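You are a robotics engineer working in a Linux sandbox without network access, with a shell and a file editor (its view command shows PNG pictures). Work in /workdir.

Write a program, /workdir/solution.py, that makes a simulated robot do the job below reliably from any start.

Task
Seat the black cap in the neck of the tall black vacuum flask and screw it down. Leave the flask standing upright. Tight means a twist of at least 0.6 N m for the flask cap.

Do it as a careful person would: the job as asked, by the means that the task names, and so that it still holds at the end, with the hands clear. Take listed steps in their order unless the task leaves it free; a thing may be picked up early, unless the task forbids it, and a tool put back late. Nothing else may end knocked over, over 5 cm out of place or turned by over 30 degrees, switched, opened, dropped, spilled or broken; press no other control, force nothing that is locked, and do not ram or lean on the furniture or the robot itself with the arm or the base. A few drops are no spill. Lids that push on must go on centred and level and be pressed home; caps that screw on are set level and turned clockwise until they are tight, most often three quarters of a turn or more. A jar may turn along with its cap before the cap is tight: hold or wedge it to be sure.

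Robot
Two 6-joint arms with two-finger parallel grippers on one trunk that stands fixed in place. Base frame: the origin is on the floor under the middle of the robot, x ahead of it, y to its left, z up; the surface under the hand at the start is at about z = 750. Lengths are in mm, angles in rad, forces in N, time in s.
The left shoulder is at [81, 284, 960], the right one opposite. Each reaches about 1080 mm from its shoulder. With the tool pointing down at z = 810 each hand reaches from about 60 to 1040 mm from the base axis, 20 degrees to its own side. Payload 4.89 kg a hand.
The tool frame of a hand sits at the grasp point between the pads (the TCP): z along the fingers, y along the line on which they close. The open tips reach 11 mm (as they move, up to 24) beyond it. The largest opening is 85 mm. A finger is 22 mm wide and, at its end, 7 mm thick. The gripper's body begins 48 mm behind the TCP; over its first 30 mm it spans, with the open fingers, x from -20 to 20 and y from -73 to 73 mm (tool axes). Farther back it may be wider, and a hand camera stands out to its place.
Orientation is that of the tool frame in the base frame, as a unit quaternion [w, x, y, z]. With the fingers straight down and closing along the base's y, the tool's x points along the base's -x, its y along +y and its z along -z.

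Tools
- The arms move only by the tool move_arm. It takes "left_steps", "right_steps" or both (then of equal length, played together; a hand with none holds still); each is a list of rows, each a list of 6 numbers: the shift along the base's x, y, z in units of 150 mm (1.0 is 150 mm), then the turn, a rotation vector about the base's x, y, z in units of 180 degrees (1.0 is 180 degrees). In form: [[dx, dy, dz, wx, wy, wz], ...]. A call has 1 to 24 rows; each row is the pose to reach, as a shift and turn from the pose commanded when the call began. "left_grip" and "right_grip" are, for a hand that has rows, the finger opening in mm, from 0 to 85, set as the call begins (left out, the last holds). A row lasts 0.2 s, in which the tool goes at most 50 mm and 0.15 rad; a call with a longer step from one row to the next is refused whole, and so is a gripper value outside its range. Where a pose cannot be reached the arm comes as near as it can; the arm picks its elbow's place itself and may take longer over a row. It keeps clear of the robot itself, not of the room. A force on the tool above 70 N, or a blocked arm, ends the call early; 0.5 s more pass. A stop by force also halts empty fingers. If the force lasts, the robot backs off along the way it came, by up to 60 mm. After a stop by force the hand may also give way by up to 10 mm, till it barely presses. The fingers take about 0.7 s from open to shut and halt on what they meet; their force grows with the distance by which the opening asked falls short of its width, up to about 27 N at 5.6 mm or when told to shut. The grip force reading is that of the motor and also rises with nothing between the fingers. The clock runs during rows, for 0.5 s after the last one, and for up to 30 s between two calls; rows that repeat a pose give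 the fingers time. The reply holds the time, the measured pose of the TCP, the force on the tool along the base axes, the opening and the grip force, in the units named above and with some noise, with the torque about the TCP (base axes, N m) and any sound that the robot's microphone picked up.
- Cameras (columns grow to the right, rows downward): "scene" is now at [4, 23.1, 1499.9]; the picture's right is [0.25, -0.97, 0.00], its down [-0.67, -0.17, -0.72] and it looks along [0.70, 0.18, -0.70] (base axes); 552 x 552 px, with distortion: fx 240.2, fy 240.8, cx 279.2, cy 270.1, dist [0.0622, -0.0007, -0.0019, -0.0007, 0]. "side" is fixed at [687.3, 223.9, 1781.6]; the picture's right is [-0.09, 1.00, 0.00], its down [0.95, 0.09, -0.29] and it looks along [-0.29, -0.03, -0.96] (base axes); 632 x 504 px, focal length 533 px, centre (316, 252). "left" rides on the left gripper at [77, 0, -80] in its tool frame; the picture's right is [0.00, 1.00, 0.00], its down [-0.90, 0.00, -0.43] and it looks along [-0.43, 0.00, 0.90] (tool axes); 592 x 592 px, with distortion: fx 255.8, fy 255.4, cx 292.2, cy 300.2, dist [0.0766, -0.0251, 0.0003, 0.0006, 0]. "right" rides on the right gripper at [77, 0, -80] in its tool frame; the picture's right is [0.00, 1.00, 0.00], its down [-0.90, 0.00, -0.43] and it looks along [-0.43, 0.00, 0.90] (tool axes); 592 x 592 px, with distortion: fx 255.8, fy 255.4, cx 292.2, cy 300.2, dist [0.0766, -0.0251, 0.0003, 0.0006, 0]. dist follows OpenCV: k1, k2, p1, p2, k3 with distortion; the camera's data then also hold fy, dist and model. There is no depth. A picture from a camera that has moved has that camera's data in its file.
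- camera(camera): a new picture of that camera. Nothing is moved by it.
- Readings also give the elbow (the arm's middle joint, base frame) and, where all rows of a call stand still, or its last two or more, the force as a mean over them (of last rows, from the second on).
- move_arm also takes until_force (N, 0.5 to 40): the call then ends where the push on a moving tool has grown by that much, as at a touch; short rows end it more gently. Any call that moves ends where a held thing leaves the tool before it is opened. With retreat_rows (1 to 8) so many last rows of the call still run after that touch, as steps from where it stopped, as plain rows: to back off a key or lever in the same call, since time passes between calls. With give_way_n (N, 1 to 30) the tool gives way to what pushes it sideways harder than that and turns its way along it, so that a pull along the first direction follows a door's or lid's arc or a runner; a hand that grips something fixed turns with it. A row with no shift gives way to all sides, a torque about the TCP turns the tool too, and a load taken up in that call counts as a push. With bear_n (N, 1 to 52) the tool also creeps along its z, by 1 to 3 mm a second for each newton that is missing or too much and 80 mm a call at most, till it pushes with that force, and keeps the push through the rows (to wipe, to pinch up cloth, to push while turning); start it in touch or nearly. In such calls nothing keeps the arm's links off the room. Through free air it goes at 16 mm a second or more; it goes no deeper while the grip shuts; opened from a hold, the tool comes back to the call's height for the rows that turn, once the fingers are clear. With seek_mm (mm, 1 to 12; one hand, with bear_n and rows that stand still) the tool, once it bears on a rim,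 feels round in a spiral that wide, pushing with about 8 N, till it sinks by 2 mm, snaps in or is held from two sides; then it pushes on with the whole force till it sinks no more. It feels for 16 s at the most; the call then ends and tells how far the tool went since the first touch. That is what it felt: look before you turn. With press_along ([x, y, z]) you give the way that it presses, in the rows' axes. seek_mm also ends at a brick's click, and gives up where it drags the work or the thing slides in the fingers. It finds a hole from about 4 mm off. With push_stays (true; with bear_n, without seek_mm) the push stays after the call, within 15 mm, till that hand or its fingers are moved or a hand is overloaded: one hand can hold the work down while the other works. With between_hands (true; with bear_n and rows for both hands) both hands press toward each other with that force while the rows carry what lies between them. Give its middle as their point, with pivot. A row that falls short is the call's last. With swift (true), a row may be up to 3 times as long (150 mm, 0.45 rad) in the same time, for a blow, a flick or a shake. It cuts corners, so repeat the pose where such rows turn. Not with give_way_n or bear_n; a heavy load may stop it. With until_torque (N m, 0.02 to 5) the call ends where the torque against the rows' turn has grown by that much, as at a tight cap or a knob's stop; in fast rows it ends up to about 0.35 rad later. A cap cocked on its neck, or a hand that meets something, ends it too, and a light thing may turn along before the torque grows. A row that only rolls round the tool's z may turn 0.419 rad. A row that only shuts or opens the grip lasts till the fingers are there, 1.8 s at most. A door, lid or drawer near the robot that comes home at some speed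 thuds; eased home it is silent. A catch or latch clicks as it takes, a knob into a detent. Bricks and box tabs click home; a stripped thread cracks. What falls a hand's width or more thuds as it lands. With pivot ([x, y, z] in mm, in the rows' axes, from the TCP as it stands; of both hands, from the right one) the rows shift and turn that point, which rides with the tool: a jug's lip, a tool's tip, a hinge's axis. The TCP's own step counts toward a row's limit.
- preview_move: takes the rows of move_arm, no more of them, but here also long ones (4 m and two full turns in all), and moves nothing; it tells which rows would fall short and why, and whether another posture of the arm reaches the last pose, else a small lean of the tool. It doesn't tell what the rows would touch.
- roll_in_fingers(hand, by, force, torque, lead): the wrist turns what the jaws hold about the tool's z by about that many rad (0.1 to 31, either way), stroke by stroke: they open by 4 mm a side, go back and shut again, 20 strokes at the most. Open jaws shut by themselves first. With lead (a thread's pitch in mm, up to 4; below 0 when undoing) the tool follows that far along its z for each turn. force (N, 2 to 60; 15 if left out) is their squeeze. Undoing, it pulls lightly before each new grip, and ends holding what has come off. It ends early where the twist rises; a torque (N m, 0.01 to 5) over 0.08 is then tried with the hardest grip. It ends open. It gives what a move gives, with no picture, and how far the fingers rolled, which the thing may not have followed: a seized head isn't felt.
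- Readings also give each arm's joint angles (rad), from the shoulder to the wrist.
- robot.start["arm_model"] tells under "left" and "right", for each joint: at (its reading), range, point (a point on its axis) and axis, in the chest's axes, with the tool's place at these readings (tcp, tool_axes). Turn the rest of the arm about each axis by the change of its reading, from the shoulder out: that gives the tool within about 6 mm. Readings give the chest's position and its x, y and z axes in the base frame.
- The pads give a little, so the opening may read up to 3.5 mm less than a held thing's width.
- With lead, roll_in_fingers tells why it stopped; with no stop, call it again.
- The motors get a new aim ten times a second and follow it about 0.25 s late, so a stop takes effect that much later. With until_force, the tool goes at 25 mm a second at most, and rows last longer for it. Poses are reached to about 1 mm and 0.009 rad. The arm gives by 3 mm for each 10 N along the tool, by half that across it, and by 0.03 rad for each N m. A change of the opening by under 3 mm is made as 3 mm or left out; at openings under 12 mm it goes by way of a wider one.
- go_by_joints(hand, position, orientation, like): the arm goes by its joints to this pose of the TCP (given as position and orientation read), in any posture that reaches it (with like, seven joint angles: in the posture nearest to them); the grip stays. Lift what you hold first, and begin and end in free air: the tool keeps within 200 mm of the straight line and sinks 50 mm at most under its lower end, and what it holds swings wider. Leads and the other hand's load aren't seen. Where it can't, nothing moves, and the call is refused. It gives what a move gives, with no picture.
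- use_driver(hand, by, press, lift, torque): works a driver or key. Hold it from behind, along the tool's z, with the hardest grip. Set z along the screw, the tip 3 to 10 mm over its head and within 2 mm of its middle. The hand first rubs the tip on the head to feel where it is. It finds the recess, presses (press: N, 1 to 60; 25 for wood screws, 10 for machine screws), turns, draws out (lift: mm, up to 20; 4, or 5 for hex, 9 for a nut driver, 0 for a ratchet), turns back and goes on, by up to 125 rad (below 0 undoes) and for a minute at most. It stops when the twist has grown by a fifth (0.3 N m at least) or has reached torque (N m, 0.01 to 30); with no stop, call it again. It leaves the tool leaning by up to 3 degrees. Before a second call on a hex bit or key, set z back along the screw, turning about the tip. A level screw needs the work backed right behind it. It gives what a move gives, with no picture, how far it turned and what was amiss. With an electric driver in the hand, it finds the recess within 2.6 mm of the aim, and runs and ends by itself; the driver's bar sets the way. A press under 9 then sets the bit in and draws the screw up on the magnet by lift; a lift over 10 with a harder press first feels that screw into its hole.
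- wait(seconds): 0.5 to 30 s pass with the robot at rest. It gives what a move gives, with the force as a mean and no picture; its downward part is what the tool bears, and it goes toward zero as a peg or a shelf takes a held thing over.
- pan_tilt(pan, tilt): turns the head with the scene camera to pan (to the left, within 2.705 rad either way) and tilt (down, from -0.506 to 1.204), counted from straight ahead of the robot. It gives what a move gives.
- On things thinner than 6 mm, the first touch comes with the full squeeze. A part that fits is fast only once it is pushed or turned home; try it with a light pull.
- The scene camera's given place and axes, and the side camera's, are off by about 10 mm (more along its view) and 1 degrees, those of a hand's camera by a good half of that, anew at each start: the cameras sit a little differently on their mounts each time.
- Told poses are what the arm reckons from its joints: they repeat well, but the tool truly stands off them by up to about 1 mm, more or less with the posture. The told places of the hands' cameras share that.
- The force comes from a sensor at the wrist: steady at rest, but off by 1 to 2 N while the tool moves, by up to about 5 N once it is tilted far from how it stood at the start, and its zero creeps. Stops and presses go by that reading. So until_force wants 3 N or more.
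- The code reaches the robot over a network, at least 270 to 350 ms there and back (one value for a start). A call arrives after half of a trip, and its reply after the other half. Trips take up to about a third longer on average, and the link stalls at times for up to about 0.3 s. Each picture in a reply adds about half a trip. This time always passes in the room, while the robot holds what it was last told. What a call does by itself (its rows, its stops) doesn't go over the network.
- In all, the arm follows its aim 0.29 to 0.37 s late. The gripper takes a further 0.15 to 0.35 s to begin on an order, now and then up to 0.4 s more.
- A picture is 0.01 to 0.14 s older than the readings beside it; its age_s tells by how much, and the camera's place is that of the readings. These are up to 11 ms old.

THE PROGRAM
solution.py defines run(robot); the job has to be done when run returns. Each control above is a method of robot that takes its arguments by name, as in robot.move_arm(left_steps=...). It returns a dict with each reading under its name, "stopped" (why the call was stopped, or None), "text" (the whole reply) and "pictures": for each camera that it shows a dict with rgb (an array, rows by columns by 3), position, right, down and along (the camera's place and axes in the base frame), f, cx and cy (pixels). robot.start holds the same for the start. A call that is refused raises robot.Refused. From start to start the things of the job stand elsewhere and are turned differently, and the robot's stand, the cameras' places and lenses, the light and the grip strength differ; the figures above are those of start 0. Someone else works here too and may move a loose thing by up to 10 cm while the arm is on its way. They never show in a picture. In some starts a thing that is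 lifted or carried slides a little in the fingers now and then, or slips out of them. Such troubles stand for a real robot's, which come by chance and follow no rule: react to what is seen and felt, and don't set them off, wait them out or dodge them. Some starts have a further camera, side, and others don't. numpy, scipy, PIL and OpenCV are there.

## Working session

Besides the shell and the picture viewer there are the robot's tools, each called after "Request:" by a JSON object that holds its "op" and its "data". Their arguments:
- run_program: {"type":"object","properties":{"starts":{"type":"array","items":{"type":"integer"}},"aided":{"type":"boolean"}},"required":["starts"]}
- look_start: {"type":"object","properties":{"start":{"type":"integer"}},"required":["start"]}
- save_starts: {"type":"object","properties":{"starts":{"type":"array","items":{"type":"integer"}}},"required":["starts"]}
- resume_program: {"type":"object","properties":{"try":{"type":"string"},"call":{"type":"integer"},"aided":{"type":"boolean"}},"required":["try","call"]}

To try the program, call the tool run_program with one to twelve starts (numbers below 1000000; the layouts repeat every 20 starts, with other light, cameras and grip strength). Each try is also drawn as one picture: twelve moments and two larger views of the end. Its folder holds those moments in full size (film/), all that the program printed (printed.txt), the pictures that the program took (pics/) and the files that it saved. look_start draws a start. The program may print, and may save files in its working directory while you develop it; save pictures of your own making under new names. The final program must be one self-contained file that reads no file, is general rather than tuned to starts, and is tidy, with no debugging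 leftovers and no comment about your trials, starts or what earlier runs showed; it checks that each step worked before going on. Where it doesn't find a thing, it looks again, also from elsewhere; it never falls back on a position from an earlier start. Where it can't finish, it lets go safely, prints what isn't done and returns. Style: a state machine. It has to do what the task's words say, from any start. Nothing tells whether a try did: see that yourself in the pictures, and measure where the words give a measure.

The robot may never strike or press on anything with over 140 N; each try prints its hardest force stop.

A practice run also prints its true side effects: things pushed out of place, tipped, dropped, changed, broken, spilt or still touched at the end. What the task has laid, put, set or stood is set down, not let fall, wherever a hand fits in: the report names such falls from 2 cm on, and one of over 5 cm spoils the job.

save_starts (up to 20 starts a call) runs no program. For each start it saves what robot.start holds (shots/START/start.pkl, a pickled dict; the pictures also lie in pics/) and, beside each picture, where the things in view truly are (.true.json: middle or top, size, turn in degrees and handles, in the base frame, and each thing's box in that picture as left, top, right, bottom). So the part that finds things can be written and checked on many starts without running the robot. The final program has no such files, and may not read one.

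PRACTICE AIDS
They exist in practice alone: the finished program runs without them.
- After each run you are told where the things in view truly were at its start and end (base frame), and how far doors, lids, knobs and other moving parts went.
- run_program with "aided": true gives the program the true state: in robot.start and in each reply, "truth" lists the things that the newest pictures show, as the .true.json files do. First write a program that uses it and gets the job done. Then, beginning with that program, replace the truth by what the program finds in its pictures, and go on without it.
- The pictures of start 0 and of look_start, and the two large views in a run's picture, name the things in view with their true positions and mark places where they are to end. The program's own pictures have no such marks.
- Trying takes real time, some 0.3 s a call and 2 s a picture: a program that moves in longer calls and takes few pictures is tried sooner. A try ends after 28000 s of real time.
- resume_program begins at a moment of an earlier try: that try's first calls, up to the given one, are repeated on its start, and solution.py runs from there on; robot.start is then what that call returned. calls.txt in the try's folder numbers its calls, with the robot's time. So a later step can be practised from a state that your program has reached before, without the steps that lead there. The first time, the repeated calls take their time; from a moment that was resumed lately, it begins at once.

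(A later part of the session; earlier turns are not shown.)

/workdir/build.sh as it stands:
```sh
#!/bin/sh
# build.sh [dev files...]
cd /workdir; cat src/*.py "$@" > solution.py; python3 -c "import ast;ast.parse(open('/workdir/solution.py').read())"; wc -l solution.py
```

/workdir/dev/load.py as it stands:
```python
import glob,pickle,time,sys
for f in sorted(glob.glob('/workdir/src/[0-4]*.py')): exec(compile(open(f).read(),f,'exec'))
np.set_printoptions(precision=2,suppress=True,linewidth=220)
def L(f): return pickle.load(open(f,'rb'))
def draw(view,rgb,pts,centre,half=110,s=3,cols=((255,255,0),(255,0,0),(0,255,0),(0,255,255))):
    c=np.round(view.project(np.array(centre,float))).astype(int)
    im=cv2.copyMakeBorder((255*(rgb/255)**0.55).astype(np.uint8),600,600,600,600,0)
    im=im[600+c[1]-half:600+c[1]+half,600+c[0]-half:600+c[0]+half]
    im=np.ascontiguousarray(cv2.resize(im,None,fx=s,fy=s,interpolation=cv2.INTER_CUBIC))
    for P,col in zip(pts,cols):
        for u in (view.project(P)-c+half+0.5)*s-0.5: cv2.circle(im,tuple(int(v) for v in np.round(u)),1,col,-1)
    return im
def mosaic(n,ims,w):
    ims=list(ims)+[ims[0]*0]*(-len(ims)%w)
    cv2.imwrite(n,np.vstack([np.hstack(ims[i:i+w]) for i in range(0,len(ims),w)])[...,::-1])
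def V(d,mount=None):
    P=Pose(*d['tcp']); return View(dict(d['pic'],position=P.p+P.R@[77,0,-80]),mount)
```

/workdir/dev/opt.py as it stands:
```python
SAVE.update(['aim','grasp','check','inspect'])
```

```bash
cd /workdir && grep -n "STATE\|TROUBLE" runs/037_start179/log.txt | cut -c1-200; awk '/STATE seat/{c++} c>=1&&c<=2' runs/037_start179/log.txt | cut -c1-220 | head -120
```

```text
3:STATE survey va [553.0, -147.0, 897.0] y-27.0 t0
11:STATE pinpoint va [553.0, -147.0, 897.0] y-27.0 t0
16:STATE calibrate va [553.0, -147.0, 897.0] y-27.0 t0
43:STATE inspect va [553.0, -147.0, 897.0] y-27.0 t0 cap [650.0, 120.0, 773.0] y90.0 t0
54:STATE assign_hands va [553.0, -147.0, 897.0] y-27.0 t0 cap [650.0, 120.0, 773.0] y90.0 t0
56:STATE grasp va [553.0, -147.0, 897.0] y-27.0 t0 cap [650.0, 120.0, 773.0] y90.0 t0
72:STATE aim va [553.0, -147.0, 897.0] y-27.0 t0 cap [651.0, 120.0, 1117.0] y90.0 t0
74:TROUBLE the left hand was stopped in row 4 (left hand): the held thing left the tool
76:STATE recover va [553.0, -147.0, 897.0] y-28.0 t0 cap [647.0, -156.0, 781.0] y87.0 t11
80:STATE survey va [553.0, -147.0, 897.0] y-28.0 t0 cap [649.0, -161.0, 773.0] y82.0 t0
88:STATE pinpoint va [553.0, -147.0, 897.0] y-28.0 t0 cap [649.0, -161.0, 773.0] y82.0 t0
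93:STATE inspect va [553.0, -147.0, 897.0] y-28.0 t0 cap [649.0, -161.0, 773.0] y82.0 t0
104:STATE assign_hands va [553.0, -147.0, 897.0] y-28.0 t0 cap [649.0, -161.0, 773.0] y82.0 t0
106:STATE pinpoint va [553.0, -147.0, 897.0] y-28.0 t0 cap [649.0, -161.0, 773.0] y82.0 t0
112:STATE calibrate va [553.0, -147.0, 897.0] y-28.0 t0 cap [649.0, -161.0, 773.0] y82.0 t0
138:STATE inspect va [553.0, -147.0, 897.0] y-28.0 t0 cap [649.0, -161.0, 773.0] y82.0 t0
150:STATE assign_hands va [553.0, -147.0, 897.0] y-28.0 t0 cap [649.0, -161.0, 773.0] y82.0 t0
152:STATE grasp va [553.0, -147.0, 897.0] y-28.0 t0 cap [649.0, -161.0, 773.0] y82.0 t0
171:STATE aim va [553.0, -147.0, 897.0] y-28.0 t0 cap [649.0, -161.0, 1116.0] y83.0 t2
176:STATE seat va [553.0, -147.0, 897.0] y-28.0 t0 cap [544.0, -139.0, 1127.0] y56.0 t5
229:STATE aim va [553.0, -147.0, 897.0] y-28.0 t0 cap [552.0, -148.0, 1114.0] y56.0 t4
234:STATE seat va [553.0, -147.0, 897.0] y-28.0 t0 cap [544.0, -139.0, 1127.0] y56.0 t4
282:TROUBLE the cap did not go over the neck
284:STATE recover va [553.0, -147.0, 897.0] y-28.0 t0 cap [553.0, -147.0, 1073.0] y56.0 t4
294:STATE retake va [553.0, -147.0, 897.0] y-28.0 t0 cap [650.0, -164.0, 773.0] y81.0 t0
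299:STATE survey va [553.0, -147.0, 897.0] y-28.0 t0 cap [650.0, -164.0, 773.0] y81.0 t0
307:STATE pinpoint va [553.0, -147.0, 897.0] y-28.0 t0 cap [650.0, -164.0, 773.0] y81.0 t0
312:STATE inspect va [553.0, -147.0, 897.0] y-28.0 t0 cap [650.0, -164.0, 773.0] y81.0 t0
323:STATE assign_hands va [553.0, -147.0, 897.0] y-28.0 t0 cap [650.0, -164.0, 773.0] y81.0 t0
325:STATE grasp va [553.0, -147.0, 897.0] y-28.0 t0 cap [650.0, -164.0, 773.0] y81.0 t0
342:STATE aim va [553.0, -147.0, 897.0] y-28.0 t0 cap [650.0, -164.0, 1118.0] y81.0 t0
347:STATE seat va [553.0, -147.0, 897.0] y-28.0 t0 cap [545.0, -139.0, 1131.0] y55.0 t0
357:STATE hold va [553.0, -147.0, 897.0] y-28.0 t0 cap [554.0, -147.0, 1050.0] y55.0 t0
369:STATE screw va [553.0, -147.0, 897.0] y-28.0 t0 cap [554.0, -147.0, 1050.0] y55.0 t0
438:STATE release va [553.0, -147.0, 897.0] y-25.0 t0 cap [553.0, -147.0, 1046.0] y67.0 t0
450:STATE check va [554.0, -147.0, 897.0] y-26.0 t0 cap [554.0, -147.0, 1046.0] y65.0 t0
STATE seat va [553.0, -147.0, 897.0] y-28.0 t0 cap [544.0, -139.0, 1127.0] y56.0 t5
   264.6 move r n3 [555.6, -150.0, 1106.9] w61.2 g41.6 F[-0.6, -0.1, -1.1] T[0.03, -0.05, -0.05] 
   267.2 move r n8 [555.6, -149.9, 1082.1] w61.2 g41.0 F[-0.6, -0.7, -1.0] T[0.11, -0.08, -0.07] 
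   268.8 move r n3 [555.4, -149.9, 1080.9] w61.2 g41.6 F[-0.8, -0.4, -1.0] T[0.08, -0.1, -0.07] 
   270.4 move r n3 [555.3, -149.9, 1082.0] w61.2 g41.0 F[-0.8, -0.7, -1.6] T[0.13, -0.07, -0.08] 
   271.9 move r n3 [555.4, -150.0, 1081.8] w61.2 g41.4 F[-0.5, -0.7, -1.1] T[0.12, -0.06, -0.07] 
   273.3 wait r n0 [555.3, -150.0, 1081.8] w61.2 g41.4 F[-0.9, -0.5, -1.3] T[0.11, -0.1, -0.08] 
   275.1 move r n16 [556.0, -150.4, 1076.5] w61.2 g41.4 F[-0.9, -0.3, 0.2] T[0.06, -0.08, -0.07] STOP stopped in row 5 (right hand): the force on the tool changed
   277.1 move r n5 [555.9, -150.3, 1076.4] w61.2 g40.5 F[-1.8, -0.5, 6.9] T[0.23, 0.04, -0.07] 
   278.4 wait r n0 [556.0, -150.3, 1076.4] w61.2 g41.3 F[-2.0, -0.2, 6.9] T[0.21, -0.01, -0.07] 
   279.8 move r n2 [554.8, -150.1, 1079.7] w61.2 g40.8 F[0.0, -0.2, -0.9] T[0.06, 0.0, -0.04] 
   281.4 move r n3 [555.1, -149.1, 1081.7] w61.2 g41.3 F[-0.7, -0.1, -1.4] T[0.05, -0.07, -0.07] 
   283.0 move r n3 [555.0, -150.3, 1081.5] w61.2 g40.9 F[0.1, -0.2, -1.3] T[0.08, 0.02, -0.03] 
   284.6 move r n3 [554.9, -149.1, 1081.4] w61.2 g41.5 F[-0.7, -0.5, -1.8] T[0.12, -0.05, -0.09] 
   285.9 wait r n0 [554.9, -149.1, 1081.4] w61.2 g41.1 F[-0.7, -0.4, -1.6] T[0.11, -0.06, -0.08] 
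   287.8 move r n16 [555.2, -149.1, 1076.8] w61.2 g40.9 F[-0.3, -0.6, -0.4] T[0.1, 0.02, -0.05] STOP stopped in row 5 (right hand): the force on the tool changed
   289.8 move r n5 [555.2, -149.1, 1076.6] w61.2 g41.1 F[-0.7, -0.9, 6.1] T[0.24, 0.12, -0.05] 
   291.1 wait r n0 [555.2, -149.1, 1076.6] w61.2 g41.0 F[-0.8, -0.7, 6.0] T[0.24, 0.11, -0.06] 
   292.4 move r n2 [554.9, -149.0, 1079.9] w61.2 g40.8 F[-0.6, -0.3, -1.6] T[0.09, -0.03, -0.06] 
   294.0 move r n3 [554.1, -149.0, 1081.8] w61.2 g40.9 F[0.1, 0.0, -0.9] T[0.02, 0.01, -0.03] 
   295.6 move r n3 [554.0, -149.0, 1081.7] w61.2 g40.6 F[-0.6, 0.0, -1.2] T[0.05, -0.05, -0.05] 
   297.2 move r n3 [554.0, -148.9, 1080.9] w61.2 g41.5 F[-1.0, -0.2, -1.5] T[0.08, -0.1, -0.08] 
   298.5 wait r n0 [554.0, -148.9, 1081.0] w61.2 g41.6 F[-0.8, -0.1, -1.8] T[0.08, -0.06, -0.06] 
   300.3 move r n16 [554.5, -149.1, 1076.6] w61.2 g41.3 F[-0.3, 0.0, 0.1] T[0.06, -0.04, -0.05] STOP stopped in row 5 (right hand): the force on the tool changed
   302.3 move r n5 [554.5, -149.2, 1076.3] w61.2 g41.4 F[-0.8, -0.6, 6.7] T[0.23, 0.1, -0.04] 
   303.6 wait r n0 [554.5, -149.2, 1076.3] w61.2 g41.4 F[-1.0, -0.5, 6.8] T[0.24, 0.06, -0.05] 
   305.0 move r n2 [554.3, -148.9, 1080.2] w61.2 g41.4 F[-0.3, -0.6, -1.7] T[0.14, 0.01, -0.07] 
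   306.6 move r n3 [554.6, -149.1, 1081.2] w61.2 g41.1 F[-0.6, -0.5, -1.9] T[0.13, -0.03, -0.08] 
   308.1 move r n3 [553.4, -147.9, 1080.9] w61.2 g41.0 F[-0.9, -0.4, -1.8] T[0.12, -0.07, -0.08] 
   309.7 move r n3 [553.4, -148.0, 1081.8] w61.2 g41.4 F[-0.2, -0.7, -1.6] T[0.15, 0.01, -0.07] 
   311.1 wait r n0 [553.4, -148.0, 1081.7] w61.2 g41.1 F[-0.2, -0.6, -1.4] T[0.13, -0.01, -0.06] 
   312.9 move r n16 [553.3, -147.8, 1076.5] w61.2 g41.2 F[-0.7, 0.3, -0.1] T[0.02, -0.1, -0.06] STOP stopped in row 5 (right hand): the force on the tool changed
   314.9 move r n5 [553.6, -148.1, 1076.2] w61.2 g40.6 F[-1.9, 1.1, 6.4] T[0.24, 0.16, -0.04] 
   316.2 wait r n0 [553.6, -148.0, 1076.2] w61.2 g41.1 F[-1.4, -0.3, 6.9] T[0.22, 0.15, -0.03] 
   317.6 move r n2 [553.6, -148.1, 1080.5] w61.2 g41.3 F[-0.8, 0.0, -1.5] T[0.06, -0.07, -0.06] 
   319.2 move r n3 [553.4, -148.1, 1080.7] w61.2 g41.1 F[-0.1, -0.3, -1.0] T[0.05, 0.01, -0.04] 
   320.8 move r n3 [553.8, -147.9, 1081.6] w61.2 g41.2 F[-0.6, -0.6, -1.6] T[0.13, -0.04, -0.08] 
   322.4 move r n3 [552.6, -147.9, 1081.6] w61.2 g40.9 F[-0.6, -0.1, -1.7] T[0.08, -0.03, -0.06] 
   323.7 wait r n0 [552.6, -147.9, 1081.6] w61.2 g41.3 F[-0.8, -0.1, -1.6] T[0.07, -0.07, -0.07] 
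   325.5 move r n16 [552.9, -147.8, 1076.5] w61.2 g41.3 F[-0.6, -0.8, 0.1] T[0.1, -0.06, -0.07] STOP stopped in row 5 (right hand): the force on the tool changed
   327.5 move r n5 [553.0, -147.8, 1076.2] w61.2 g41.5 F[-1.0, -0.4, 6.7] T[0.16, 0.07, -0.03] 
   328.9 wait r n0 [553.0, -147.8, 1076.2] w61.2 g41.3 F[-0.8, -0.4, 6.5] T[0.2, 0.1, -0.03] 
   330.2 move r n2 [551.7, -147.8, 1080.3] w61.2 g41.2 F[-0.6, -0.3, -1.5] T[0.09, -0.05, -0.07] 
   331.8 move r n3 [552.9, -147.8, 1081.0] w61.2 g41.2 F[-0.5, -0.3, -1.4] T[0.07, -0.04, -0.06] 
   333.3 move r n3 [552.8, -146.7, 1081.0] w61.2 g41.6 F[-0.9, -0.3, -1.5] T[0.07, -0.09, -0.08] 
   334.9 move r n3 [552.2, -147.7, 1081.8] w61.2 g41.6 F[-1.2, 0.0, -1.2] T[0.03, -0.14, -0.08] 
   336.2 wait r n0 [552.2, -147.7, 1081.7] w61.2 g41.1 F[-0.8, -0.1, -1.5] T[0.06, -0.08, -0.06] 
   338.1 move r n16 [551.7, -147.8, 1076.6] w61.2 g41.2 F[-0.5, -0.3, 0.2] T[0.09, -0.06, -0.06] STOP stopped in row 5 (right hand): the force on the tool changed
   340.1 move r n5 [551.8, -147.8, 1076.4] w61.2 g41.1 F[-1.4, -0.5, 7.4] T[0.14, 0.0, -0.05] 
   341.4 wait r n0 [551.8, -147.8, 1076.4] w61.2 g41.5 F[-1.2, -0.4, 7.3] T[0.16, 0.03, -0.04] 
   342.8 move r n2 [552.2, -147.7, 1080.3] w61.2 g41.2 F[-1.0, -0.1, -1.6] T[0.07, -0.09, -0.07] 
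   344.4 move r n3 [552.3, -147.6, 1120.8] w61.2 g41.3 F[-0.5, 0.1, -1.5] T[0.03, -0.04, -0.05] 
  cpu 0.3 flask [ 552.9  -147.26 1045.  ] cap [ 648.74 -161.08    0.      0.  ] leads [(649, -162)] off [ -2.52   2.79 -31.43] lean 0.4537856055185257 right [-48.75 135.2  135.2  -14.8 ] turned 0.0
STATE aim va [553.0, -147.0, 897.0] y-28.0 t0 cap [552.0, -148.0, 1114.0] y56.0 t4
   346.3 move r n3 [544.2, -139.0, 1134.2] w61.2 g41.3 F[-0.4, 0.1, -1.4] T[0.02, -0.04, -0.04] 
   347.6 wait r n0 [544.2, -139.1, 1134.2] w61.2 g41.0 F[-0.5, 0.0, -1.4] T[0.04, -0.05, -0.05] 
  pic 45 right va [553.0, -147.0, 897.0] y-28.0 t0 cap [544.0, -139.0, 1127.0] y56.0 t4
  cpu 0.9 flask [ 552.85 -147.23 1045.  ] cap [ 648.74 -161.08    0.      0.  ] leads [(649, -162)] off [ -2.23   2.58 -31.34] lean 0.4537856055185257 right [-48.76 135.18 135.18 -14.82] turned 0.0
STATE seat va [553.0, -147.0, 897.0] y-28.0 t0 cap [544.0, -139.0, 1127.0] y56.0 t4
   350.4 move r n3 [554.9, -149.9, 1106.1] w61.2 g41.0 F[-0.8, -0.1, -0.8] T[0.04, -0.1, -0.06] 
   352.8 move r n7 [555.2, -149.7, 1082.7] w61.2 g41.0 F[-0.8, 0.0, -0.9] T[0.01, -0.1, -0.05] 
   354.3 move r n3 [555.1, -149.6, 1080.9] w61.2 g41.2 F[-0.2, -0.5, -1.1] T[0.09, 0.0, -0.04] 
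   355.9 move r n3 [555.1, -149.6, 1081.5] w61.2 g41.5 F[-0.3, -0.3, -0.8] T[0.05, -0.04, -0.05] 
   357.3 wait r n0 [555.2, -149.6, 1081.4] w61.2 g41.2 F[-0.7, -0.5, -0.6] T[0.07, -0.11, -0.09] 
   359.1 move r n16 [555.3, -149.6, 1076.8] w61.2 g41.3 F[-0.6, -0.4, 0.2] T[0.1, -0.06, -0.06] STOP stopped in row 4 (right hand): the force on the tool changed
   361.0 move r n5 [555.4, -149.6, 1076.6] w61.2 g40.8 F[-1.4, -1.1, 7.1] T[0.24, 0.06, -0.07] 
   362.4 wait r n0 [555.4, -149.5, 1076.6] w61.2 g41.0 F[-1.3, -0.6, 7.0] T[0.19, 0.06, -0.05] 
   363.7 move r n2 [555.4, -149.6, 1080.4] w61.2 g41.1 F[-0.6, -0.1, -1.3] T[0.04, -0.06, -0.05] 
   365.3 move r n3 [554.2, -149.6, 1081.3] w61.2 g40.8 F[0.1, -0.2, -1.3] T[0.05, 0.04, -0.02] 
   366.9 move r n3 [554.3, -149.6, 1081.0] w61.2 g41.2 F[-0.1, 0.0, -1.3] T[0.04, 0.01, -0.03] 
   368.4 move r n3 [554.2, -149.1, 1081.6] w61.2 g41.0 F[-0.8, -0.3, -1.4] T[0.09, -0.08, -0.07] 
   369.8 wait r n0 [554.2, -149.1, 1081.4] w61.2 g41.2 F[-0.6, -0.1, -1.3] T[0.06, -0.06, -0.06] 
   371.7 move r n16 [554.2, -148.7, 1076.7] w61.2 g41.1 F[-0.7, 0.2, 0.4] T[0.08, -0.04, -0.06] STOP stopped in row 5 (right hand): the force on the tool changed
   373.7 move r n5 [554.5, -149.0, 1076.5] w61.2 g41.2 F[-1.7, 0.5, 7.0] T[0.3, 0.16, -0.05] 
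   375.0 wait r n0 [554.5, -148.8, 1076.5] w61.2 g40.9 F[-1.7, -0.8, 7.3] T[0.3, 0.09, -0.07] 
   376.4 move r n2 [554.4, -148.8, 1080.2] w61.2 g41.2 F[-0.4, -0.5, -1.1] T[0.08, -0.05, -0.07] 
   377.9 move r n3 [554.4, -148.9, 1081.4] w61.2 g41.0 F[-0.6, 0.0, -1.7] T[0.04, -0.04, -0.05] 
   379.5 move r n3 [554.4, -148.9, 1081.4] w61.2 g41.5 F[-0.8, -0.4, -1.4] T[0.1, -0.07, -0.08] 
   381.1 move r n3 [553.5, -148.8, 1080.8] w61.2 g41.1 F[-0.9, 0.0, -1.2] T[0.04, -0.1, -0.07] 
   382.4 wait r n0 [553.5, -148.8, 1080.9] w61.2 g41.7 F[-0.6, -0.1, -1.6] T[0.07, -0.05, -0.06] 
   384.3 move r n16 [553.7, -148.8, 1076.4] w61.2 g41.7 F[-0.7, -0.7, 0.5] T[0.14, -0.04, -0.07] STOP stopped in row 5 (right hand): the force on the tool changed
   386.3 move r n5 [553.8, -148.8, 1076.2] w61.2 g41.1 F[-0.7, -1.4, 6.9] T[0.3, 0.09, -0.06] 
   387.7 wait r n0 [553.8, -148.8, 1076.2] w61.2 g41.5 F[-0.8, -0.9, 6.5] T[0.27, 0.09, -0.05] 
   389.1 move r n2 [553.6, -148.9, 1079.9] w61.2 g41.2 F[-0.8, -0.3, -1.7] T[0.1, -0.06, -0.07] 
   390.7 move r n3 [553.4, -148.2, 1081.4] w61.2 g40.8 F[-0.6, -0.5, -1.3] T[0.11, -0.07, -0.09] 
   392.1 wait r n0 [553.5, -148.2, 1081.4] w61.2 g41.3 F[-0.7, -0.4, -1.4] T[0.1, -0.08, -0.09] 
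   393.9 move r n16 [553.7, -147.8, 1076.4] w61.2 g40.7 F[-0.5, -0.5, -0.2] T[0.11, -0.03, -0.06] STOP stopped in row 5 (right hand): the force on the tool changed
   395.8 move r n5 [553.8, -147.8, 1076.1] w61.2 g40.6 F[-1.0, -1.1, 6.6] T[0.29, 0.11, -0.06] 
   397.1 wait r n0 [553.8, -147.8, 1076.1] w61.2 g40.8 F[-1.0, -0.4, 6.9] T[0.22, 0.09, -0.05] 
   398.5 move r n2 [552.8, -147.9, 1079.8] w61.2 g41.7 F[-0.9, -0.1, -1.3] T[0.06, -0.09, -0.08] 
   400.1 move r n3 [553.4, -147.7, 1081.8] w61.2 g41.3 F[-0.4, 0.6, -1.6] T[-0.02, -0.01, -0.02] 
   401.7 move r n3 [552.6, -147.9, 1080.5] w61.2 g40.6 F[-0.3, -0.5, -1.5] T[0.11, -0.01, -0.06] 
   403.2 move r n3 [553.5, -147.8, 1081.3] w61.2 g41.0 F[-0.5, 0.1, -1.6] T[0.05, -0.04, -0.05] 
   404.6 wait r n0 [553.5, -147.8, 1081.3] w61.2 g41.2 F[-0.3, 0.0, -1.4] T[0.05, -0.03, -0.05] 
   406.5 move r n16 [553.5, -147.7, 1076.4] w61.2 g41.4 F[-0.7, 0.3, -0.8] T[0.04, -0.02, -0.03] STOP stopped in row 5 (right hand): the force on the tool changed
   408.5 move r n5 [553.4, -147.6, 1076.4] w61.2 g41.1 F[-0.9, -0.4, 6.0] T[0.26, 0.06, -0.07] 
   409.8 wait r n0 [553.4, -147.6, 1076.4] w61.2 g40.9 F[-0.6, -0.3, 6.3] T[0.24, 0.09, -0.06] 
   411.2 move r n2 [552.5, -146.9, 1079.8] w61.2 g41.0 F[-0.3, -0.5, -1.5] T[0.11, -0.01, -0.06] 
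   412.8 move r n3 [552.5, -147.7, 1081.4] w61.2 g40.8 F[-0.9, -0.6, -2.0] T[0.15, -0.07, -0.1] 
   414.4 move r n3 [552.5, -146.5, 1081.3] w61.2 g41.4 F[-0.7, -0.2, -1.1] T[0.05, -0.08, -0.08] 
   416.0 move r n3 [552.5, -146.5, 1081.3] w61.2 g41.1 F[-0.3, 0.0, -1.2] T[0.03, -0.04, -0.05] 
   417.4 wait r n0 [552.5, -146.5, 1081.3] w61.2 g41.5 F[-0.5, -0.2, -1.2] T[0.05, -0.06, -0.07] 
   419.3 move r n16 [552.7, -146.4, 1076.3] w61.2 g41.4 F[-0.4, 0.1, 0.1] T[0.03, -0.05, -0.04] STOP stopped in row 5 (right hand): the force on the tool changed
   421.3 move r n5 [552.8, -146.5, 1076.1] w61.2 g41.0 F[-1.1, -0.3, 6.8] T[0.16, 0.08, -0.02] 
   422.6 wait r n0 [552.8, -146.5, 1076.1] w61.2 g40.5 F[-0.9, 0.0, 6.8] T[0.14, 0.09, -0.01] 
   424.0 move r n2 [553.1, -146.4, 1079.9] w61.2 g41.5 F[-0.3, 0.1, -1.5] T[0.05, -0.01, -0.05] 
TROUBLE the cap did not go over the neck
  cpu 0.2 flask [ 552.85 -147.23 1045.  ] cap [ 648.74 -161.08    0.      0.  ] leads [(649, -162)] off [ -2.23   2.58 -31.34] lean 0.4537856055185257 right [-48.76 135.18 135.18 -14.82] turned 0.0
STATE recover va [553.0, -147.0, 897.0] y-28.0 t0 cap [553.0, -147.0, 1073.0] y56.0 t4
   425.6 move r n3 [552.9, -146.7, 1120.8] w61.2 g41.6 F[-0.1, 0.1, -1.2] T[0.03, 0.0, -0.04] 
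   427.8 move r n6 [648.1, -161.1, 1120.7] w61.2 g41.2 F[-0.7, 0.1, -1.5] T[0.02, -0.04, -0.03] 
   441.1 move r n16 [649.4, -161.2, 821.3] w61.2 g40.9 F[-0.1, -0.5, -0.9] T[0.07, -0.01, -0.04] 
   444.1 move r n16 [648.4, -161.2, 787.4] w61.2 g41.9 F[-0.3, 0.0, 0.0] T[0.06, 0.04, -0.04] STOP stopped in row 11 (right hand): the force on the tool change
   445.6 move r n1 [649.4, -161.0, 787.2] w85.2 g0.1 F[-0.3, -0.5, -0.6] T[0.07, -0.01, -0.05] 
   449.2 move r n4 [649.4, -161.0, 847.1] w85.2 g0.1 F[0.3, -0.3, -1.4] T[0.07, 0.11, -0.04] 
   452.0 move r n9 [648.8, -161.2, 1121.0] w85.2 g0.1 F[-0.2, -0.5, -0.8] T[0.07, 0.01, -0.06] 
   455.9 wait r n0 [648.8, -161.2, 1120.8] w85.2 g0.1 F[-0.3, -0.4, -1.0] T[0.07, 0.01, -0.06] 
  cpu 0.1 flask [ 552.85 -147.23 1045.  ] cap [ 648.74 -161.08    0.      0.  ] leads [(649, -162)] off [ -2.23   2.58 -31.34] lean 0.4537856055185257 right [-48.76 135.18 135.18 -14.82] turned 0.0
STATE retake va [553.0, -147.0, 897.0] y-28.0 t0 cap [650.0, -164.0, 773.0] y81.0 t0
   461.7 move r n24 [620.6, -129.2, 1235.6] w85.2 g0.1 F[0.0, 0.2, -0.6] T[-0.03, -0.01, 0.0] 
```

```bash
cd /workdir && ./build.sh && cp solution.py /workdir/dev/solution_v1.txt && grep -c "harness" solution.py
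```

```text
1372 solution.py
0
```

Request:
{"op": "run_program", "data": {"starts": [1000,1001,1002,1003,1004,1005,1006,1007,1008,1009,1010,1011]}}

```text
start 1000: the program ran to its end; ended at 308 s after 156 calls; force stops 0; side effects: none; picture: runs/038_start1000/film.png
truly, at the start (base frame, mm): vacuum flask middle [692.0, 175.0, 897.0], turned 32.0 degrees; large notepad middle [450.0, 790.0, 1236.0], turned 174.0 degrees
truly, at the end (base frame, mm): vacuum flask middle [694.0, 174.0, 897.0], turned 31.0 degrees; flask cap middle [694.0, 174.0, 1046.0], turned -140.0 degrees
The cap bore 0.81 N m after 350 degrees.
Done: the cap is screwed tight and the flask stands upright.

start 1001: the program ran to its end; ended at 316 s after 176 calls; force stops 0; side effects: none; picture: runs/038_start1001/film.png
truly, at the start (base frame, mm): vacuum flask middle [439.0, 17.0, 897.0], turned -32.0 degrees; flask cap middle [550.0, 170.0, 773.0], turned 90.0 degrees
truly, at the end (base frame, mm): vacuum flask middle [438.0, 18.0, 897.0], turned -31.0 degrees; flask cap middle [438.0, 18.0, 1046.0], turned -162.0 degrees
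The cap bore 1.00 N m after 354 degrees.
Done: the cap is screwed tight and the flask stands upright.

start 1002: the program ran to its end; ended at 306 s after 162 calls; force stops 0; side effects: none; picture: runs/038_start1002/film.png
truly, at the start (base frame, mm): vacuum flask middle [691.0, -197.0, 897.0], turned -116.0 degrees
truly, at the end (base frame, mm): vacuum flask middle [691.0, -197.0, 897.0], turned -117.0 degrees; flask cap middle [691.0, -197.0, 1046.0], turned -170.0 degrees
The cap bore 0.94 N m after 352 degrees.
Done: the cap is screwed tight and the flask stands upright.

start 1003: the program ran to its end; ended at 329 s after 175 calls; force stops 0; side effects: none; picture: runs/038_start1003/film.png
truly, at the start (base frame, mm): vacuum flask middle [472.0, -5.0, 897.0], turned 69.0 degrees
truly, at the end (base frame, mm): vacuum flask middle [474.0, -7.0, 897.0], turned 69.0 degrees; flask cap middle [474.0, -7.0, 1046.0], turned -164.0 degrees
The cap bore 0.83 N m after 349 degrees.
Done: the cap is screwed tight and the flask stands upright.

start 1004: the program ran to its end; ended at 311 s after 167 calls; force stops 0; side effects: none; picture: runs/038_start1004/film.png
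truly, at the start (base frame, mm): vacuum flask middle [448.0, -127.0, 897.0], turned 53.0 degrees
truly, at the end (base frame, mm): vacuum flask middle [448.0, -127.0, 897.0], turned 50.0 degrees; flask cap middle [448.0, -127.0, 1046.0], turned -162.0 degrees
The cap bore 0.86 N m after 352 degrees.
Done: the cap is screwed tight and the flask stands upright.

start 1005: the program ran to its end; ended at 312 s after 158 calls; force stops 0; side effects: none; picture: runs/038_start1005/film.png
truly, at the start (base frame, mm): vacuum flask middle [743.0, -252.0, 897.0], turned -140.0 degrees; wide lead plug middle [600.0, -419.0, 754.0], turned 90.0 degrees
truly, at the end (base frame, mm): vacuum flask middle [743.0, -252.0, 897.0], turned -142.0 degrees; flask cap middle [743.0, -252.0, 1046.0], turned -173.0 degrees
The cap bore 0.82 N m after 351 degrees.
Done: the cap is screwed tight and the flask stands upright.

start 1006: the program ran to its end; ended at 337 s after 183 calls; force stops 0; side effects: none; picture: runs/038_start1006/film.png
truly, at the start (base frame, mm): vacuum flask middle [425.0, -176.0, 897.0], turned -40.0 degrees
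truly, at the end (base frame, mm): vacuum flask middle [424.0, -175.0, 897.0], turned -50.0 degrees; flask cap middle [424.0, -175.0, 1046.0], turned -177.0 degrees
The cap bore 0.93 N m after 358 degrees.
Done: the cap is screwed tight and the flask stands upright.

start 1007: the program ran to its end; ended at 311 s after 166 calls; force stops 0; side effects: none; picture: runs/038_start1007/film.png
truly, at the start (base frame, mm): vacuum flask middle [609.0, 55.0, 897.0], turned 20.0 degrees; flask cap middle [600.0, 170.0, 773.0], turned 90.0 degrees
truly, at the end (base frame, mm): vacuum flask middle [609.0, 55.0, 897.0], turned 16.0 degrees; flask cap middle [609.0, 55.0, 1046.0], turned -103.0 degrees
The cap bore 0.81 N m after 351 degrees.
Done: the cap is screwed tight and the flask stands upright.

start 1008: the program ran to its end; ended at 333 s after 178 calls; force stops 0; side effects: none; picture: runs/038_start1008/film.png
truly, at the start (base frame, mm): vacuum flask middle [704.0, -134.0, 897.0], turned -126.0 degrees
truly, at the end (base frame, mm): vacuum flask middle [702.0, -134.0, 897.0], turned -137.0 degrees; flask cap middle [702.0, -134.0, 1046.0], turned 176.0 degrees
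truly, parts that move: laptop lid turns from 0 (shut) to 115 (open) degrees: 115.5 at the start, 115.5 to 115.5 on the way, 115.5 at the end
The cap bore 0.86 N m after 358 degrees.
Done: the cap is screwed tight and the flask stands upright.

start 1009: the program ran to its end; ended at 1588 s after 787 calls; force stops 0; side effects: flask/cap tipped; flask/cap on the floor; picture: runs/038_start1009/film.png
truly, at the start (base frame, mm): vacuum flask middle [525.0, -8.0, 897.0], turned 62.0 degrees
truly, at the end (base frame, mm): vacuum flask middle [525.0, -8.0, 897.0], turned 62.0 degrees
seat: the cap did not go over the neck
seat: the cap did not go over the neck
seat: the cap did not go over the neck
recover: the left hand was stopped in row 2 (left hand): the held thing left the tool
seat: the cap did not go over the neck
grasp: the left hand was stopped in row 11 (left hand): the held thing left the tool
transfer: the left hand was stopped in row 4 (left hand): the held thing left the tool
transfer: the fingers closed to 66 mm, not on the cap
aim: the cap is not held level
transfer: the left hand was stopped in row 21 (left hand): the held thing left the tool
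The flask and its cap were not both found on the desk.
Not done: the cap is neither seated on the flask nor screwed down.

start 1010: the program ran to its end; ended at 326 s after 184 calls; force stops 0; side effects: none; picture: runs/038_start1010/film.png
truly, at the start (base frame, mm): vacuum flask middle [609.0, 4.0, 897.0], turned 165.0 degrees
truly, at the end (base frame, mm): vacuum flask middle [609.0, 4.0, 897.0], turned 153.0 degrees; flask cap middle [609.0, 4.0, 1046.0], turned -133.0 degrees
The cap bore 0.83 N m after 360 degrees.
Done: the cap is screwed tight and the flask stands upright.

start 1011: the program ran to its end; ended at 896 s after 437 calls; force stops 0; side effects: none; picture: runs/038_start1011/film.png
truly, at the start (base frame, mm): vacuum flask middle [399.0, -130.0, 897.0], turned 77.0 degrees
truly, at the end (base frame, mm): vacuum flask middle [398.0, -128.0, 897.0], turned 79.0 degrees; flask cap middle [398.0, -128.0, 1046.0], turned -50.0 degrees
seat: the cap did not go over the neck
recover: the right hand was stopped in row 5 (right hand): the held thing left the tool
transfer: the right hand was stopped in row 2 (right hand): the held thing left the tool
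grasp: the right hand was stopped in row 5 (right hand): the held thing left the tool
The cap bore 0.80 N m after 347 degrees.
Done: the cap is screwed tight and the flask stands upright.
```

View /workdir/runs/038_start1009/film.png

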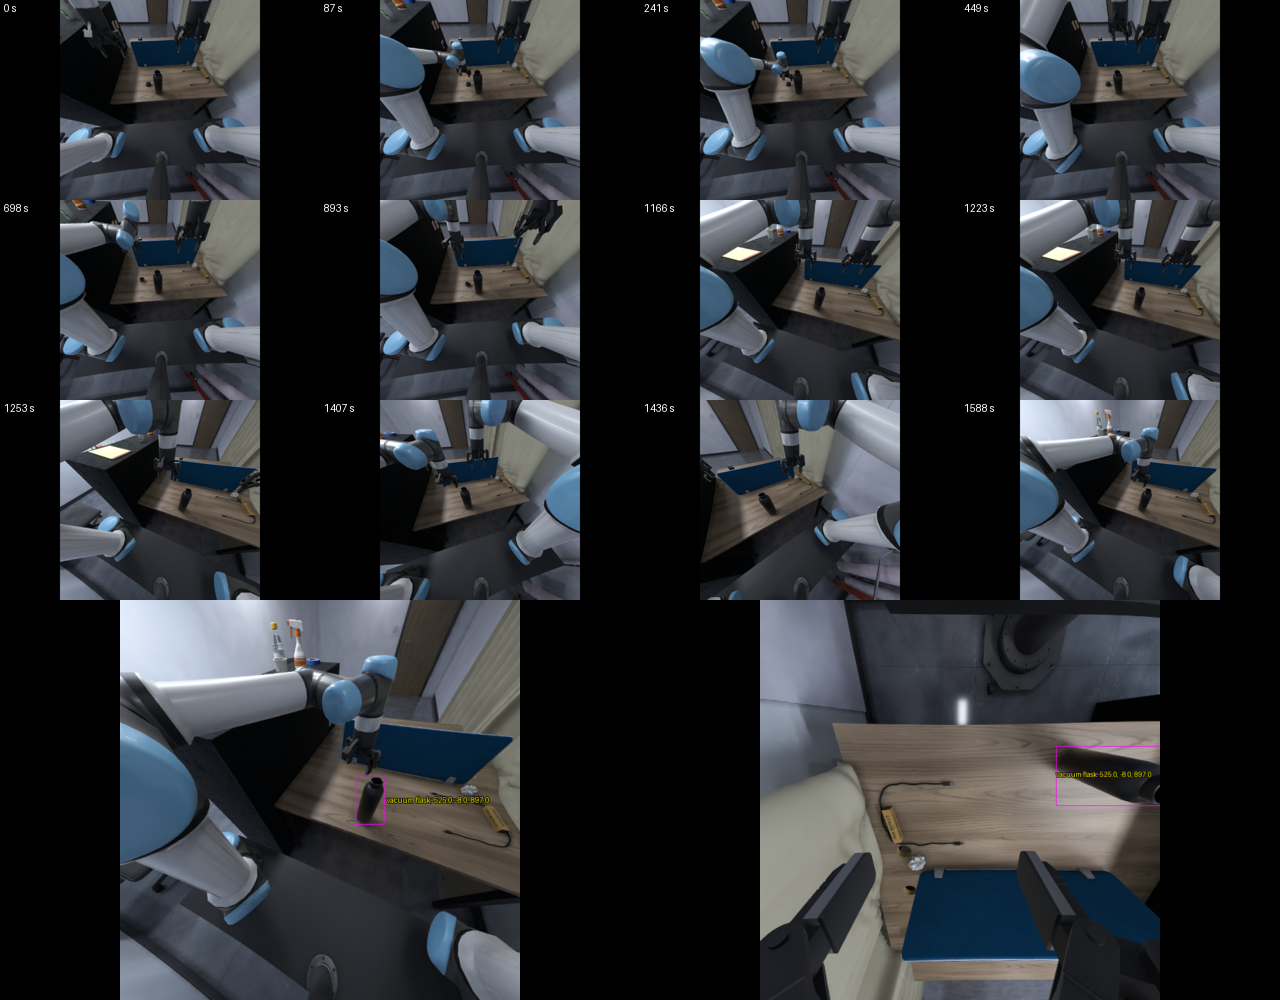

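```bash
cd /workdir && ls runs/038_start1009 runs/038_start1009/pics | head -30; head -150 runs/038_start1009/calls.txt | cut -c1-200
```

```text
runs/038_start1009:
calls.txt
film
film.png
pics
printed.txt
solution.py

runs/038_start1009/pics:
000_left.json
000_left.png
000_right.json
000_right.png
000_scene.json
000_scene.png
000_side.json
000_side.png
001_left.json
001_left.png
002_right.json
002_right.png
003_scene.json
003_scene.png
004_side.json
004_side.png
006_left.json
006_left.png
008_right.json
008_right.png
012_left.json
1 0.3 s camera
2 0.8 s camera
3 1.3 s camera
4 1.9 s camera
5 3.4 s wait
6 3.7 s camera
7 5.3 s wait
8 5.7 s camera
9 11.2 s move_arm
10 12.5 s wait
11 12.8 s camera
12 15.1 s move_arm
13 16.4 s wait
14 16.8 s camera
15 18.9 s move_arm
16 20.3 s wait
17 20.7 s camera
18 23.1 s move_arm
19 24.4 s wait
20 24.8 s camera
21 28.4 s move_arm
22 29.8 s wait
23 30.2 s camera
24 35.9 s move_arm
25 37.2 s wait
26 37.6 s camera
27 41.2 s move_arm
28 42.6 s wait
29 42.9 s camera
30 45.3 s move_arm
31 46.6 s wait
32 46.9 s camera
33 49.0 s move_arm
34 50.4 s wait
35 50.7 s camera
36 56.0 s move_arm
37 57.3 s wait
38 57.6 s camera
39 60.5 s move_arm
40 61.8 s wait
41 62.1 s camera
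42 65.1 s move_arm
43 66.5 s wait
44 66.8 s camera
45 73.9 s move_arm
46 75.1 s move_arm
47 76.4 s wait
48 76.8 s camera
49 87.0 s move_arm
50 88.4 s wait
51 88.7 s camera
52 93.1 s move_arm
53 94.4 s wait
54 94.7 s camera
55 96.7 s move_arm
56 98.3 s move_arm
57 99.9 s move_arm
58 103.4 s move_arm
59 105.7 s move_arm
60 108.9 s move_arm
61 113.6 s move_arm
62 114.9 s wait
63 115.2 s camera
64 117.6 s move_arm
65 120.3 s move_arm
66 121.9 s move_arm
67 123.5 s move_arm
68 125.0 s move_arm
69 126.4 s wait
70 128.9 s move_arm
71 130.7 s move_arm
72 132.6 s move_arm
73 133.9 s wait
74 134.3 s camera
75 136.6 s move_arm
76 139.2 s move_arm
77 140.7 s move_arm
78 142.0 s wait
79 144.6 s move_arm
80 146.3 s move_arm
81 150.8 s move_arm
82 164.0 s move_arm
83 167.5 s move_arm
84 169.1 s move_arm
85 172.6 s move_arm
86 175.4 s move_arm
87 179.2 s wait
88 181.8 s move_arm
89 183.2 s wait
90 183.5 s camera
91 184.4 s camera
92 185.0 s camera
93 186.5 s wait
94 186.8 s camera
95 188.3 s wait
96 188.7 s camera
97 191.8 s move_arm
98 193.2 s wait
99 193.5 s camera
100 197.7 s move_arm
101 199.0 s wait
102 199.4 s camera
103 202.2 s move_arm
104 203.5 s wait
105 203.9 s camera
106 206.9 s move_arm
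107 208.2 s wait
108 208.5 s camera
109 215.3 s move_arm
110 216.4 s move_arm
111 217.7 s wait
112 218.1 s camera
113 228.3 s move_arm
114 229.7 s wait
115 230.0 s camera
116 234.4 s move_arm
117 235.7 s wait
118 235.9 s camera
119 237.9 s move_arm
120 239.5 s move_arm
121 241.1 s move_arm
122 244.6 s move_arm
123 247.0 s move_arm
124 250.2 s move_arm
125 254.9 s move_arm
126 256.2 s wait
127 256.5 s camera
128 259.1 s move_arm
129 261.6 s move_arm
130 263.2 s move_arm
131 264.7 s move_arm
132 266.3 s move_arm
133 267.6 s wait
134 270.4 s move_arm
135 272.1 s move_arm
136 274.2 s move_arm
137 275.5 s wait
138 275.8 s camera
139 278.4 s move_arm
140 280.8 s move_arm
141 282.3 s move_arm
142 283.9 s move_arm
143 285.4 s move_arm
144 287.0 s wait
145 289.5 s move_arm
146 291.3 s move_arm
147 295.8 s move_arm
148 308.9 s move_arm
149 312.1 s move_arm
150 313.7 s move_arm
```

```bash
cd /workdir && cat > dev/stop.py <<'E'
MAX_VISITS=3
SAVE.update(['seat'])
E
./build.sh dev/harness.py dev/opt.py dev/stop.py
```

```text
1415 solution.py
```

Request:
{"op": "run_program", "data": {"starts": [1009,1011], "aided": true}}

```text
start 1009: the program ran to its end; ended at 337 s after 185 calls; force stops 0; side effects: none; picture: runs/039_start1009/film.png
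truly, at the start (base frame, mm): vacuum flask middle [525.0, -8.0, 897.0], turned 62.0 degrees
truly, at the end (base frame, mm): vacuum flask middle [526.0, -8.0, 897.0], turned 52.0 degrees; flask cap middle [526.0, -8.0, 1046.0], turned -169.0 degrees
The cap bore 1.00 N m after 359 degrees.
Done: the cap is screwed tight and the flask stands upright.
surv pinp cali insp assi gras aim seat hold scre rele chec 336.3 va [526.0, -8.0, 897.0] y52.0 t0 cap [526.0, -8.0, 1046.0] y-169.0 t0

start 1011: the program ran to its end; ended at 410 s after 204 calls; force stops 0; side effects: none; picture: runs/039_start1011/film.png
truly, at the start (base frame, mm): vacuum flask middle [399.0, -130.0, 897.0], turned 77.0 degrees
truly, at the end (base frame, mm): vacuum flask middle [398.0, -129.0, 897.0], turned 79.0 degrees; flask cap middle [398.0, -129.0, 1046.0], turned -153.0 degrees
aim: the cap is not held level
The cap bore 0.84 N m after 347 degrees.
Done: the cap is screwed tight and the flask stands upright.
surv pinp cali insp assi gras aim reco surv pinp insp assi gras aim seat hold scre rele chec 409.4 va [398.0, -129.0, 897.0] y79.0 t0 cap [398.0, -129.0, 1046.0] y-153.0 t0
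```

```bash
cd /workdir && cat dev/resume.py; ls runs/038_start1009/pics | grep png | tr '\n' ' ' | cut -c1-1500; cat runs/038_start1009/pics/063_left.json; grep -n "STATE\|TROUBLE" runs/039_start1011/log.txt | cut -c1-200
```

```text
# ======== dev: resumed runs get the static part of the start from a saved start
SAVE.update(['inspect','survey','sweep','transfer','grasp'])
_run2=run
def run(robot):
    if 'arm_model' not in robot.start or 'scene' not in robot.start.get('pictures',{}):
        s=pickle.load(open(f'/workdir/shots/{LAYOUT}/start.pkl','rb')); print(sorted(robot.start))
        robot.start.setdefault('arm_model',s['arm_model']); robot.start['pictures']={k:None for k in CAMS}
    _run2(robot)
000_left.png 000_right.png 000_scene.png 000_side.png 001_left.png 002_right.png 003_scene.png 004_side.png 006_left.png 008_right.png 012_left.png 016_left.png 019_left.png 023_left.png 027_left.png 031_left.png 035_left.png 039_left.png 042_left.png 046_left.png 050_left.png 053_left.png 058_left.png 062_left.png 066_left.png 078_left.png 091_left.png 112_left.png 113_scene.png 114_side.png 116_left.png 118_right.png 121_left.png 125_left.png 128_left.png 132_left.png 136_left.png 140_left.png 143_left.png 154_left.png 166_left.png 187_left.png 188_scene.png 189_side.png 191_left.png 193_right.png 196_left.png 199_left.png 203_left.png 206_left.png 210_left.png 214_left.png 217_left.png 227_left.png 239_left.png 254_left.png 255_scene.png 256_side.png 258_left.png 260_right.png 263_left.png 266_left.png 269_left.png 273_left.png 277_left.png 280_left.png 284_left.png 293_left.png 305_left.png 325_left.png 326_scene.png 327_side.png 329_left.png 331_right.png 334_left.png 337_left.png 340_left.png 343_left.png 348_left.png 351_left.png 354_left.png 362_scene.png 363_side.png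 365_left.png 367_right.png 370_left.png 373_left.png 376_left.png 379_left.png 384_left.png 387_left.png 390_left.png 401_scene.png 402_side.png 404_left.png 406_right.png 409_left.png 412_left.png 415_left.png 418_left.png 422_left.png 426_left.png 429_left.png 445_left.png 449_left.png 452_left.png 456_left.png 459_left.png 462_left.png 471_scene.png 472_side.png 474_left.png 476_right.png 479_left.png
3:STATE survey va [399.0, -130.0, 897.0] y77.0 t0
11:STATE pinpoint va [399.0, -130.0, 897.0] y77.0 t0
16:STATE calibrate va [399.0, -130.0, 897.0] y77.0 t0
42:STATE inspect va [399.0, -130.0, 897.0] y77.0 t0 cap [550.0, 120.0, 773.0] y90.0 t0
54:STATE assign_hands va [399.0, -130.0, 897.0] y77.0 t0 cap [550.0, 120.0, 773.0] y90.0 t0
56:STATE grasp va [399.0, -130.0, 897.0] y77.0 t0 cap [550.0, 120.0, 773.0] y90.0 t0
72:STATE aim va [399.0, -130.0, 897.0] y77.0 t0 cap [550.0, 120.0, 1118.0] y88.0 t0
76:TROUBLE the cap is not held level
78:STATE recover va [399.0, -130.0, 897.0] y77.0 t0 cap [358.0, -100.0, 1117.0] y-166.0 t0
87:STATE survey va [399.0, -130.0, 897.0] y77.0 t0 cap [550.0, 120.0, 773.0] y88.0 t0
95:STATE pinpoint va [399.0, -130.0, 897.0] y77.0 t0 cap [550.0, 120.0, 773.0] y88.0 t0
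100:STATE inspect va [399.0, -130.0, 897.0] y77.0 t0 cap [550.0, 120.0, 773.0] y88.0 t0
111:STATE assign_hands va [399.0, -130.0, 897.0] y77.0 t0 cap [550.0, 120.0, 773.0] y88.0 t0
113:STATE grasp va [399.0, -130.0, 897.0] y77.0 t0 cap [550.0, 120.0, 773.0] y88.0 t0
130:STATE aim va [399.0, -130.0, 897.0] y77.0 t0 cap [549.0, 120.0, 1118.0] y88.0 t0
135:STATE seat va [399.0, -130.0, 897.0] y77.0 t0 cap [360.0, -100.0, 1116.0] y-166.0 t0
153:STATE hold va [399.0, -129.0, 897.0] y77.0 t0 cap [399.0, -130.0, 1050.0] y-166.0 t0
164:STATE screw va [399.0, -129.0, 897.0] y77.0 t0 cap [399.0, -130.0, 1050.0] y-166.0 t0
222:STATE release va [398.0, -130.0, 897.0] y80.0 t0 cap [398.0, -130.0, 1046.0] y-153.0 t0
233:STATE check va [398.0, -129.0, 897.0] y79.0 t0 cap [398.0, -129.0, 1046.0] y-153.0 t0cat: runs/038_start1009/pics/063_left.json: No such file or directory
```

```bash
cd /workdir && python3 - <<'E'
import sys; sys.path.insert(0,'dev')
from load import *
ims=[]
for f in ['runs/038_start1009/pics/063_left.png','runs/038_start1009/pics/074_left.png','runs/038_start1009/pics/127_left.png','runs/038_start1009/pics/138_left.png']+sorted(glob.glob('runs/039_start1009/*aim*pkl'))[:1]+sorted(glob.glob('runs/039_start1011/*aim*pkl'))[:1]:
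    im=cv2.imread(f)[...,::-1] if f.endswith('png') else L(f)['pic']['rgb']
    im=(255*(im/255)**0.5).astype(np.uint8)[230:560,130:460]
    ims.append(cv2.resize(im,None,fx=1.6,fy=1.6,interpolation=cv2.INTER_CUBIC))
mosaic('pics/aim1009.png',ims,3)
E
```

```text
[ WARN:0@1.027] global loadsave.cpp:275 findDecoder imread_('runs/038_start1009/pics/063_left.png'): can't open/read file: check file path/integrity
Traceback (most recent call last):
  File "<stdin>", line 5, in <module>
TypeError: 'NoneType' object is not subscriptable
```

View /workdir/pics/aim1009.png

```text
The path /workdir/pics/aim1009.png does not exist. Please provide a valid path.
```

```bash
cd /workdir && cat runs/038_start1009/pics/078_left.json; python3 - <<'E'
import sys; sys.path.insert(0,'dev')
from load import *
ims=[]
for f in ['runs/038_start1009/pics/%03d_left.png'%k for k in (78,91,154,166,227,293)]+sorted(glob.glob('runs/039_start1009/*aim*pkl'))[:1]+sorted(glob.glob('runs/039_start1011/*aim*pkl'))[:2]:
    im=cv2.imread(f)[...,::-1] if f.endswith('png') else L(f)['pic']['rgb']
    im=(255*(im/255)**0.5).astype(np.uint8)[230:560,130:460]
    ims.append(cv2.resize(im,None,fx=1.4,fy=1.4,interpolation=cv2.INTER_CUBIC))
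mosaic('pics/aim1009.png',ims,3)
E
```

```text
{"position": [526.5, -34.3, 1197.3], "right": [-1.0, 0.0073, 0.0025], "down": [0.0076, 0.8995, 0.4368], "along": [0.0009, 0.4368, -0.8995], "f": 255.8, "cx": 292.2, "cy": 300.2, "fy": 255.4, "dist": [0.0766, -0.0251, 0.0003, 0.0006, 0], "model": "radial", "age_s": 0.028}
```

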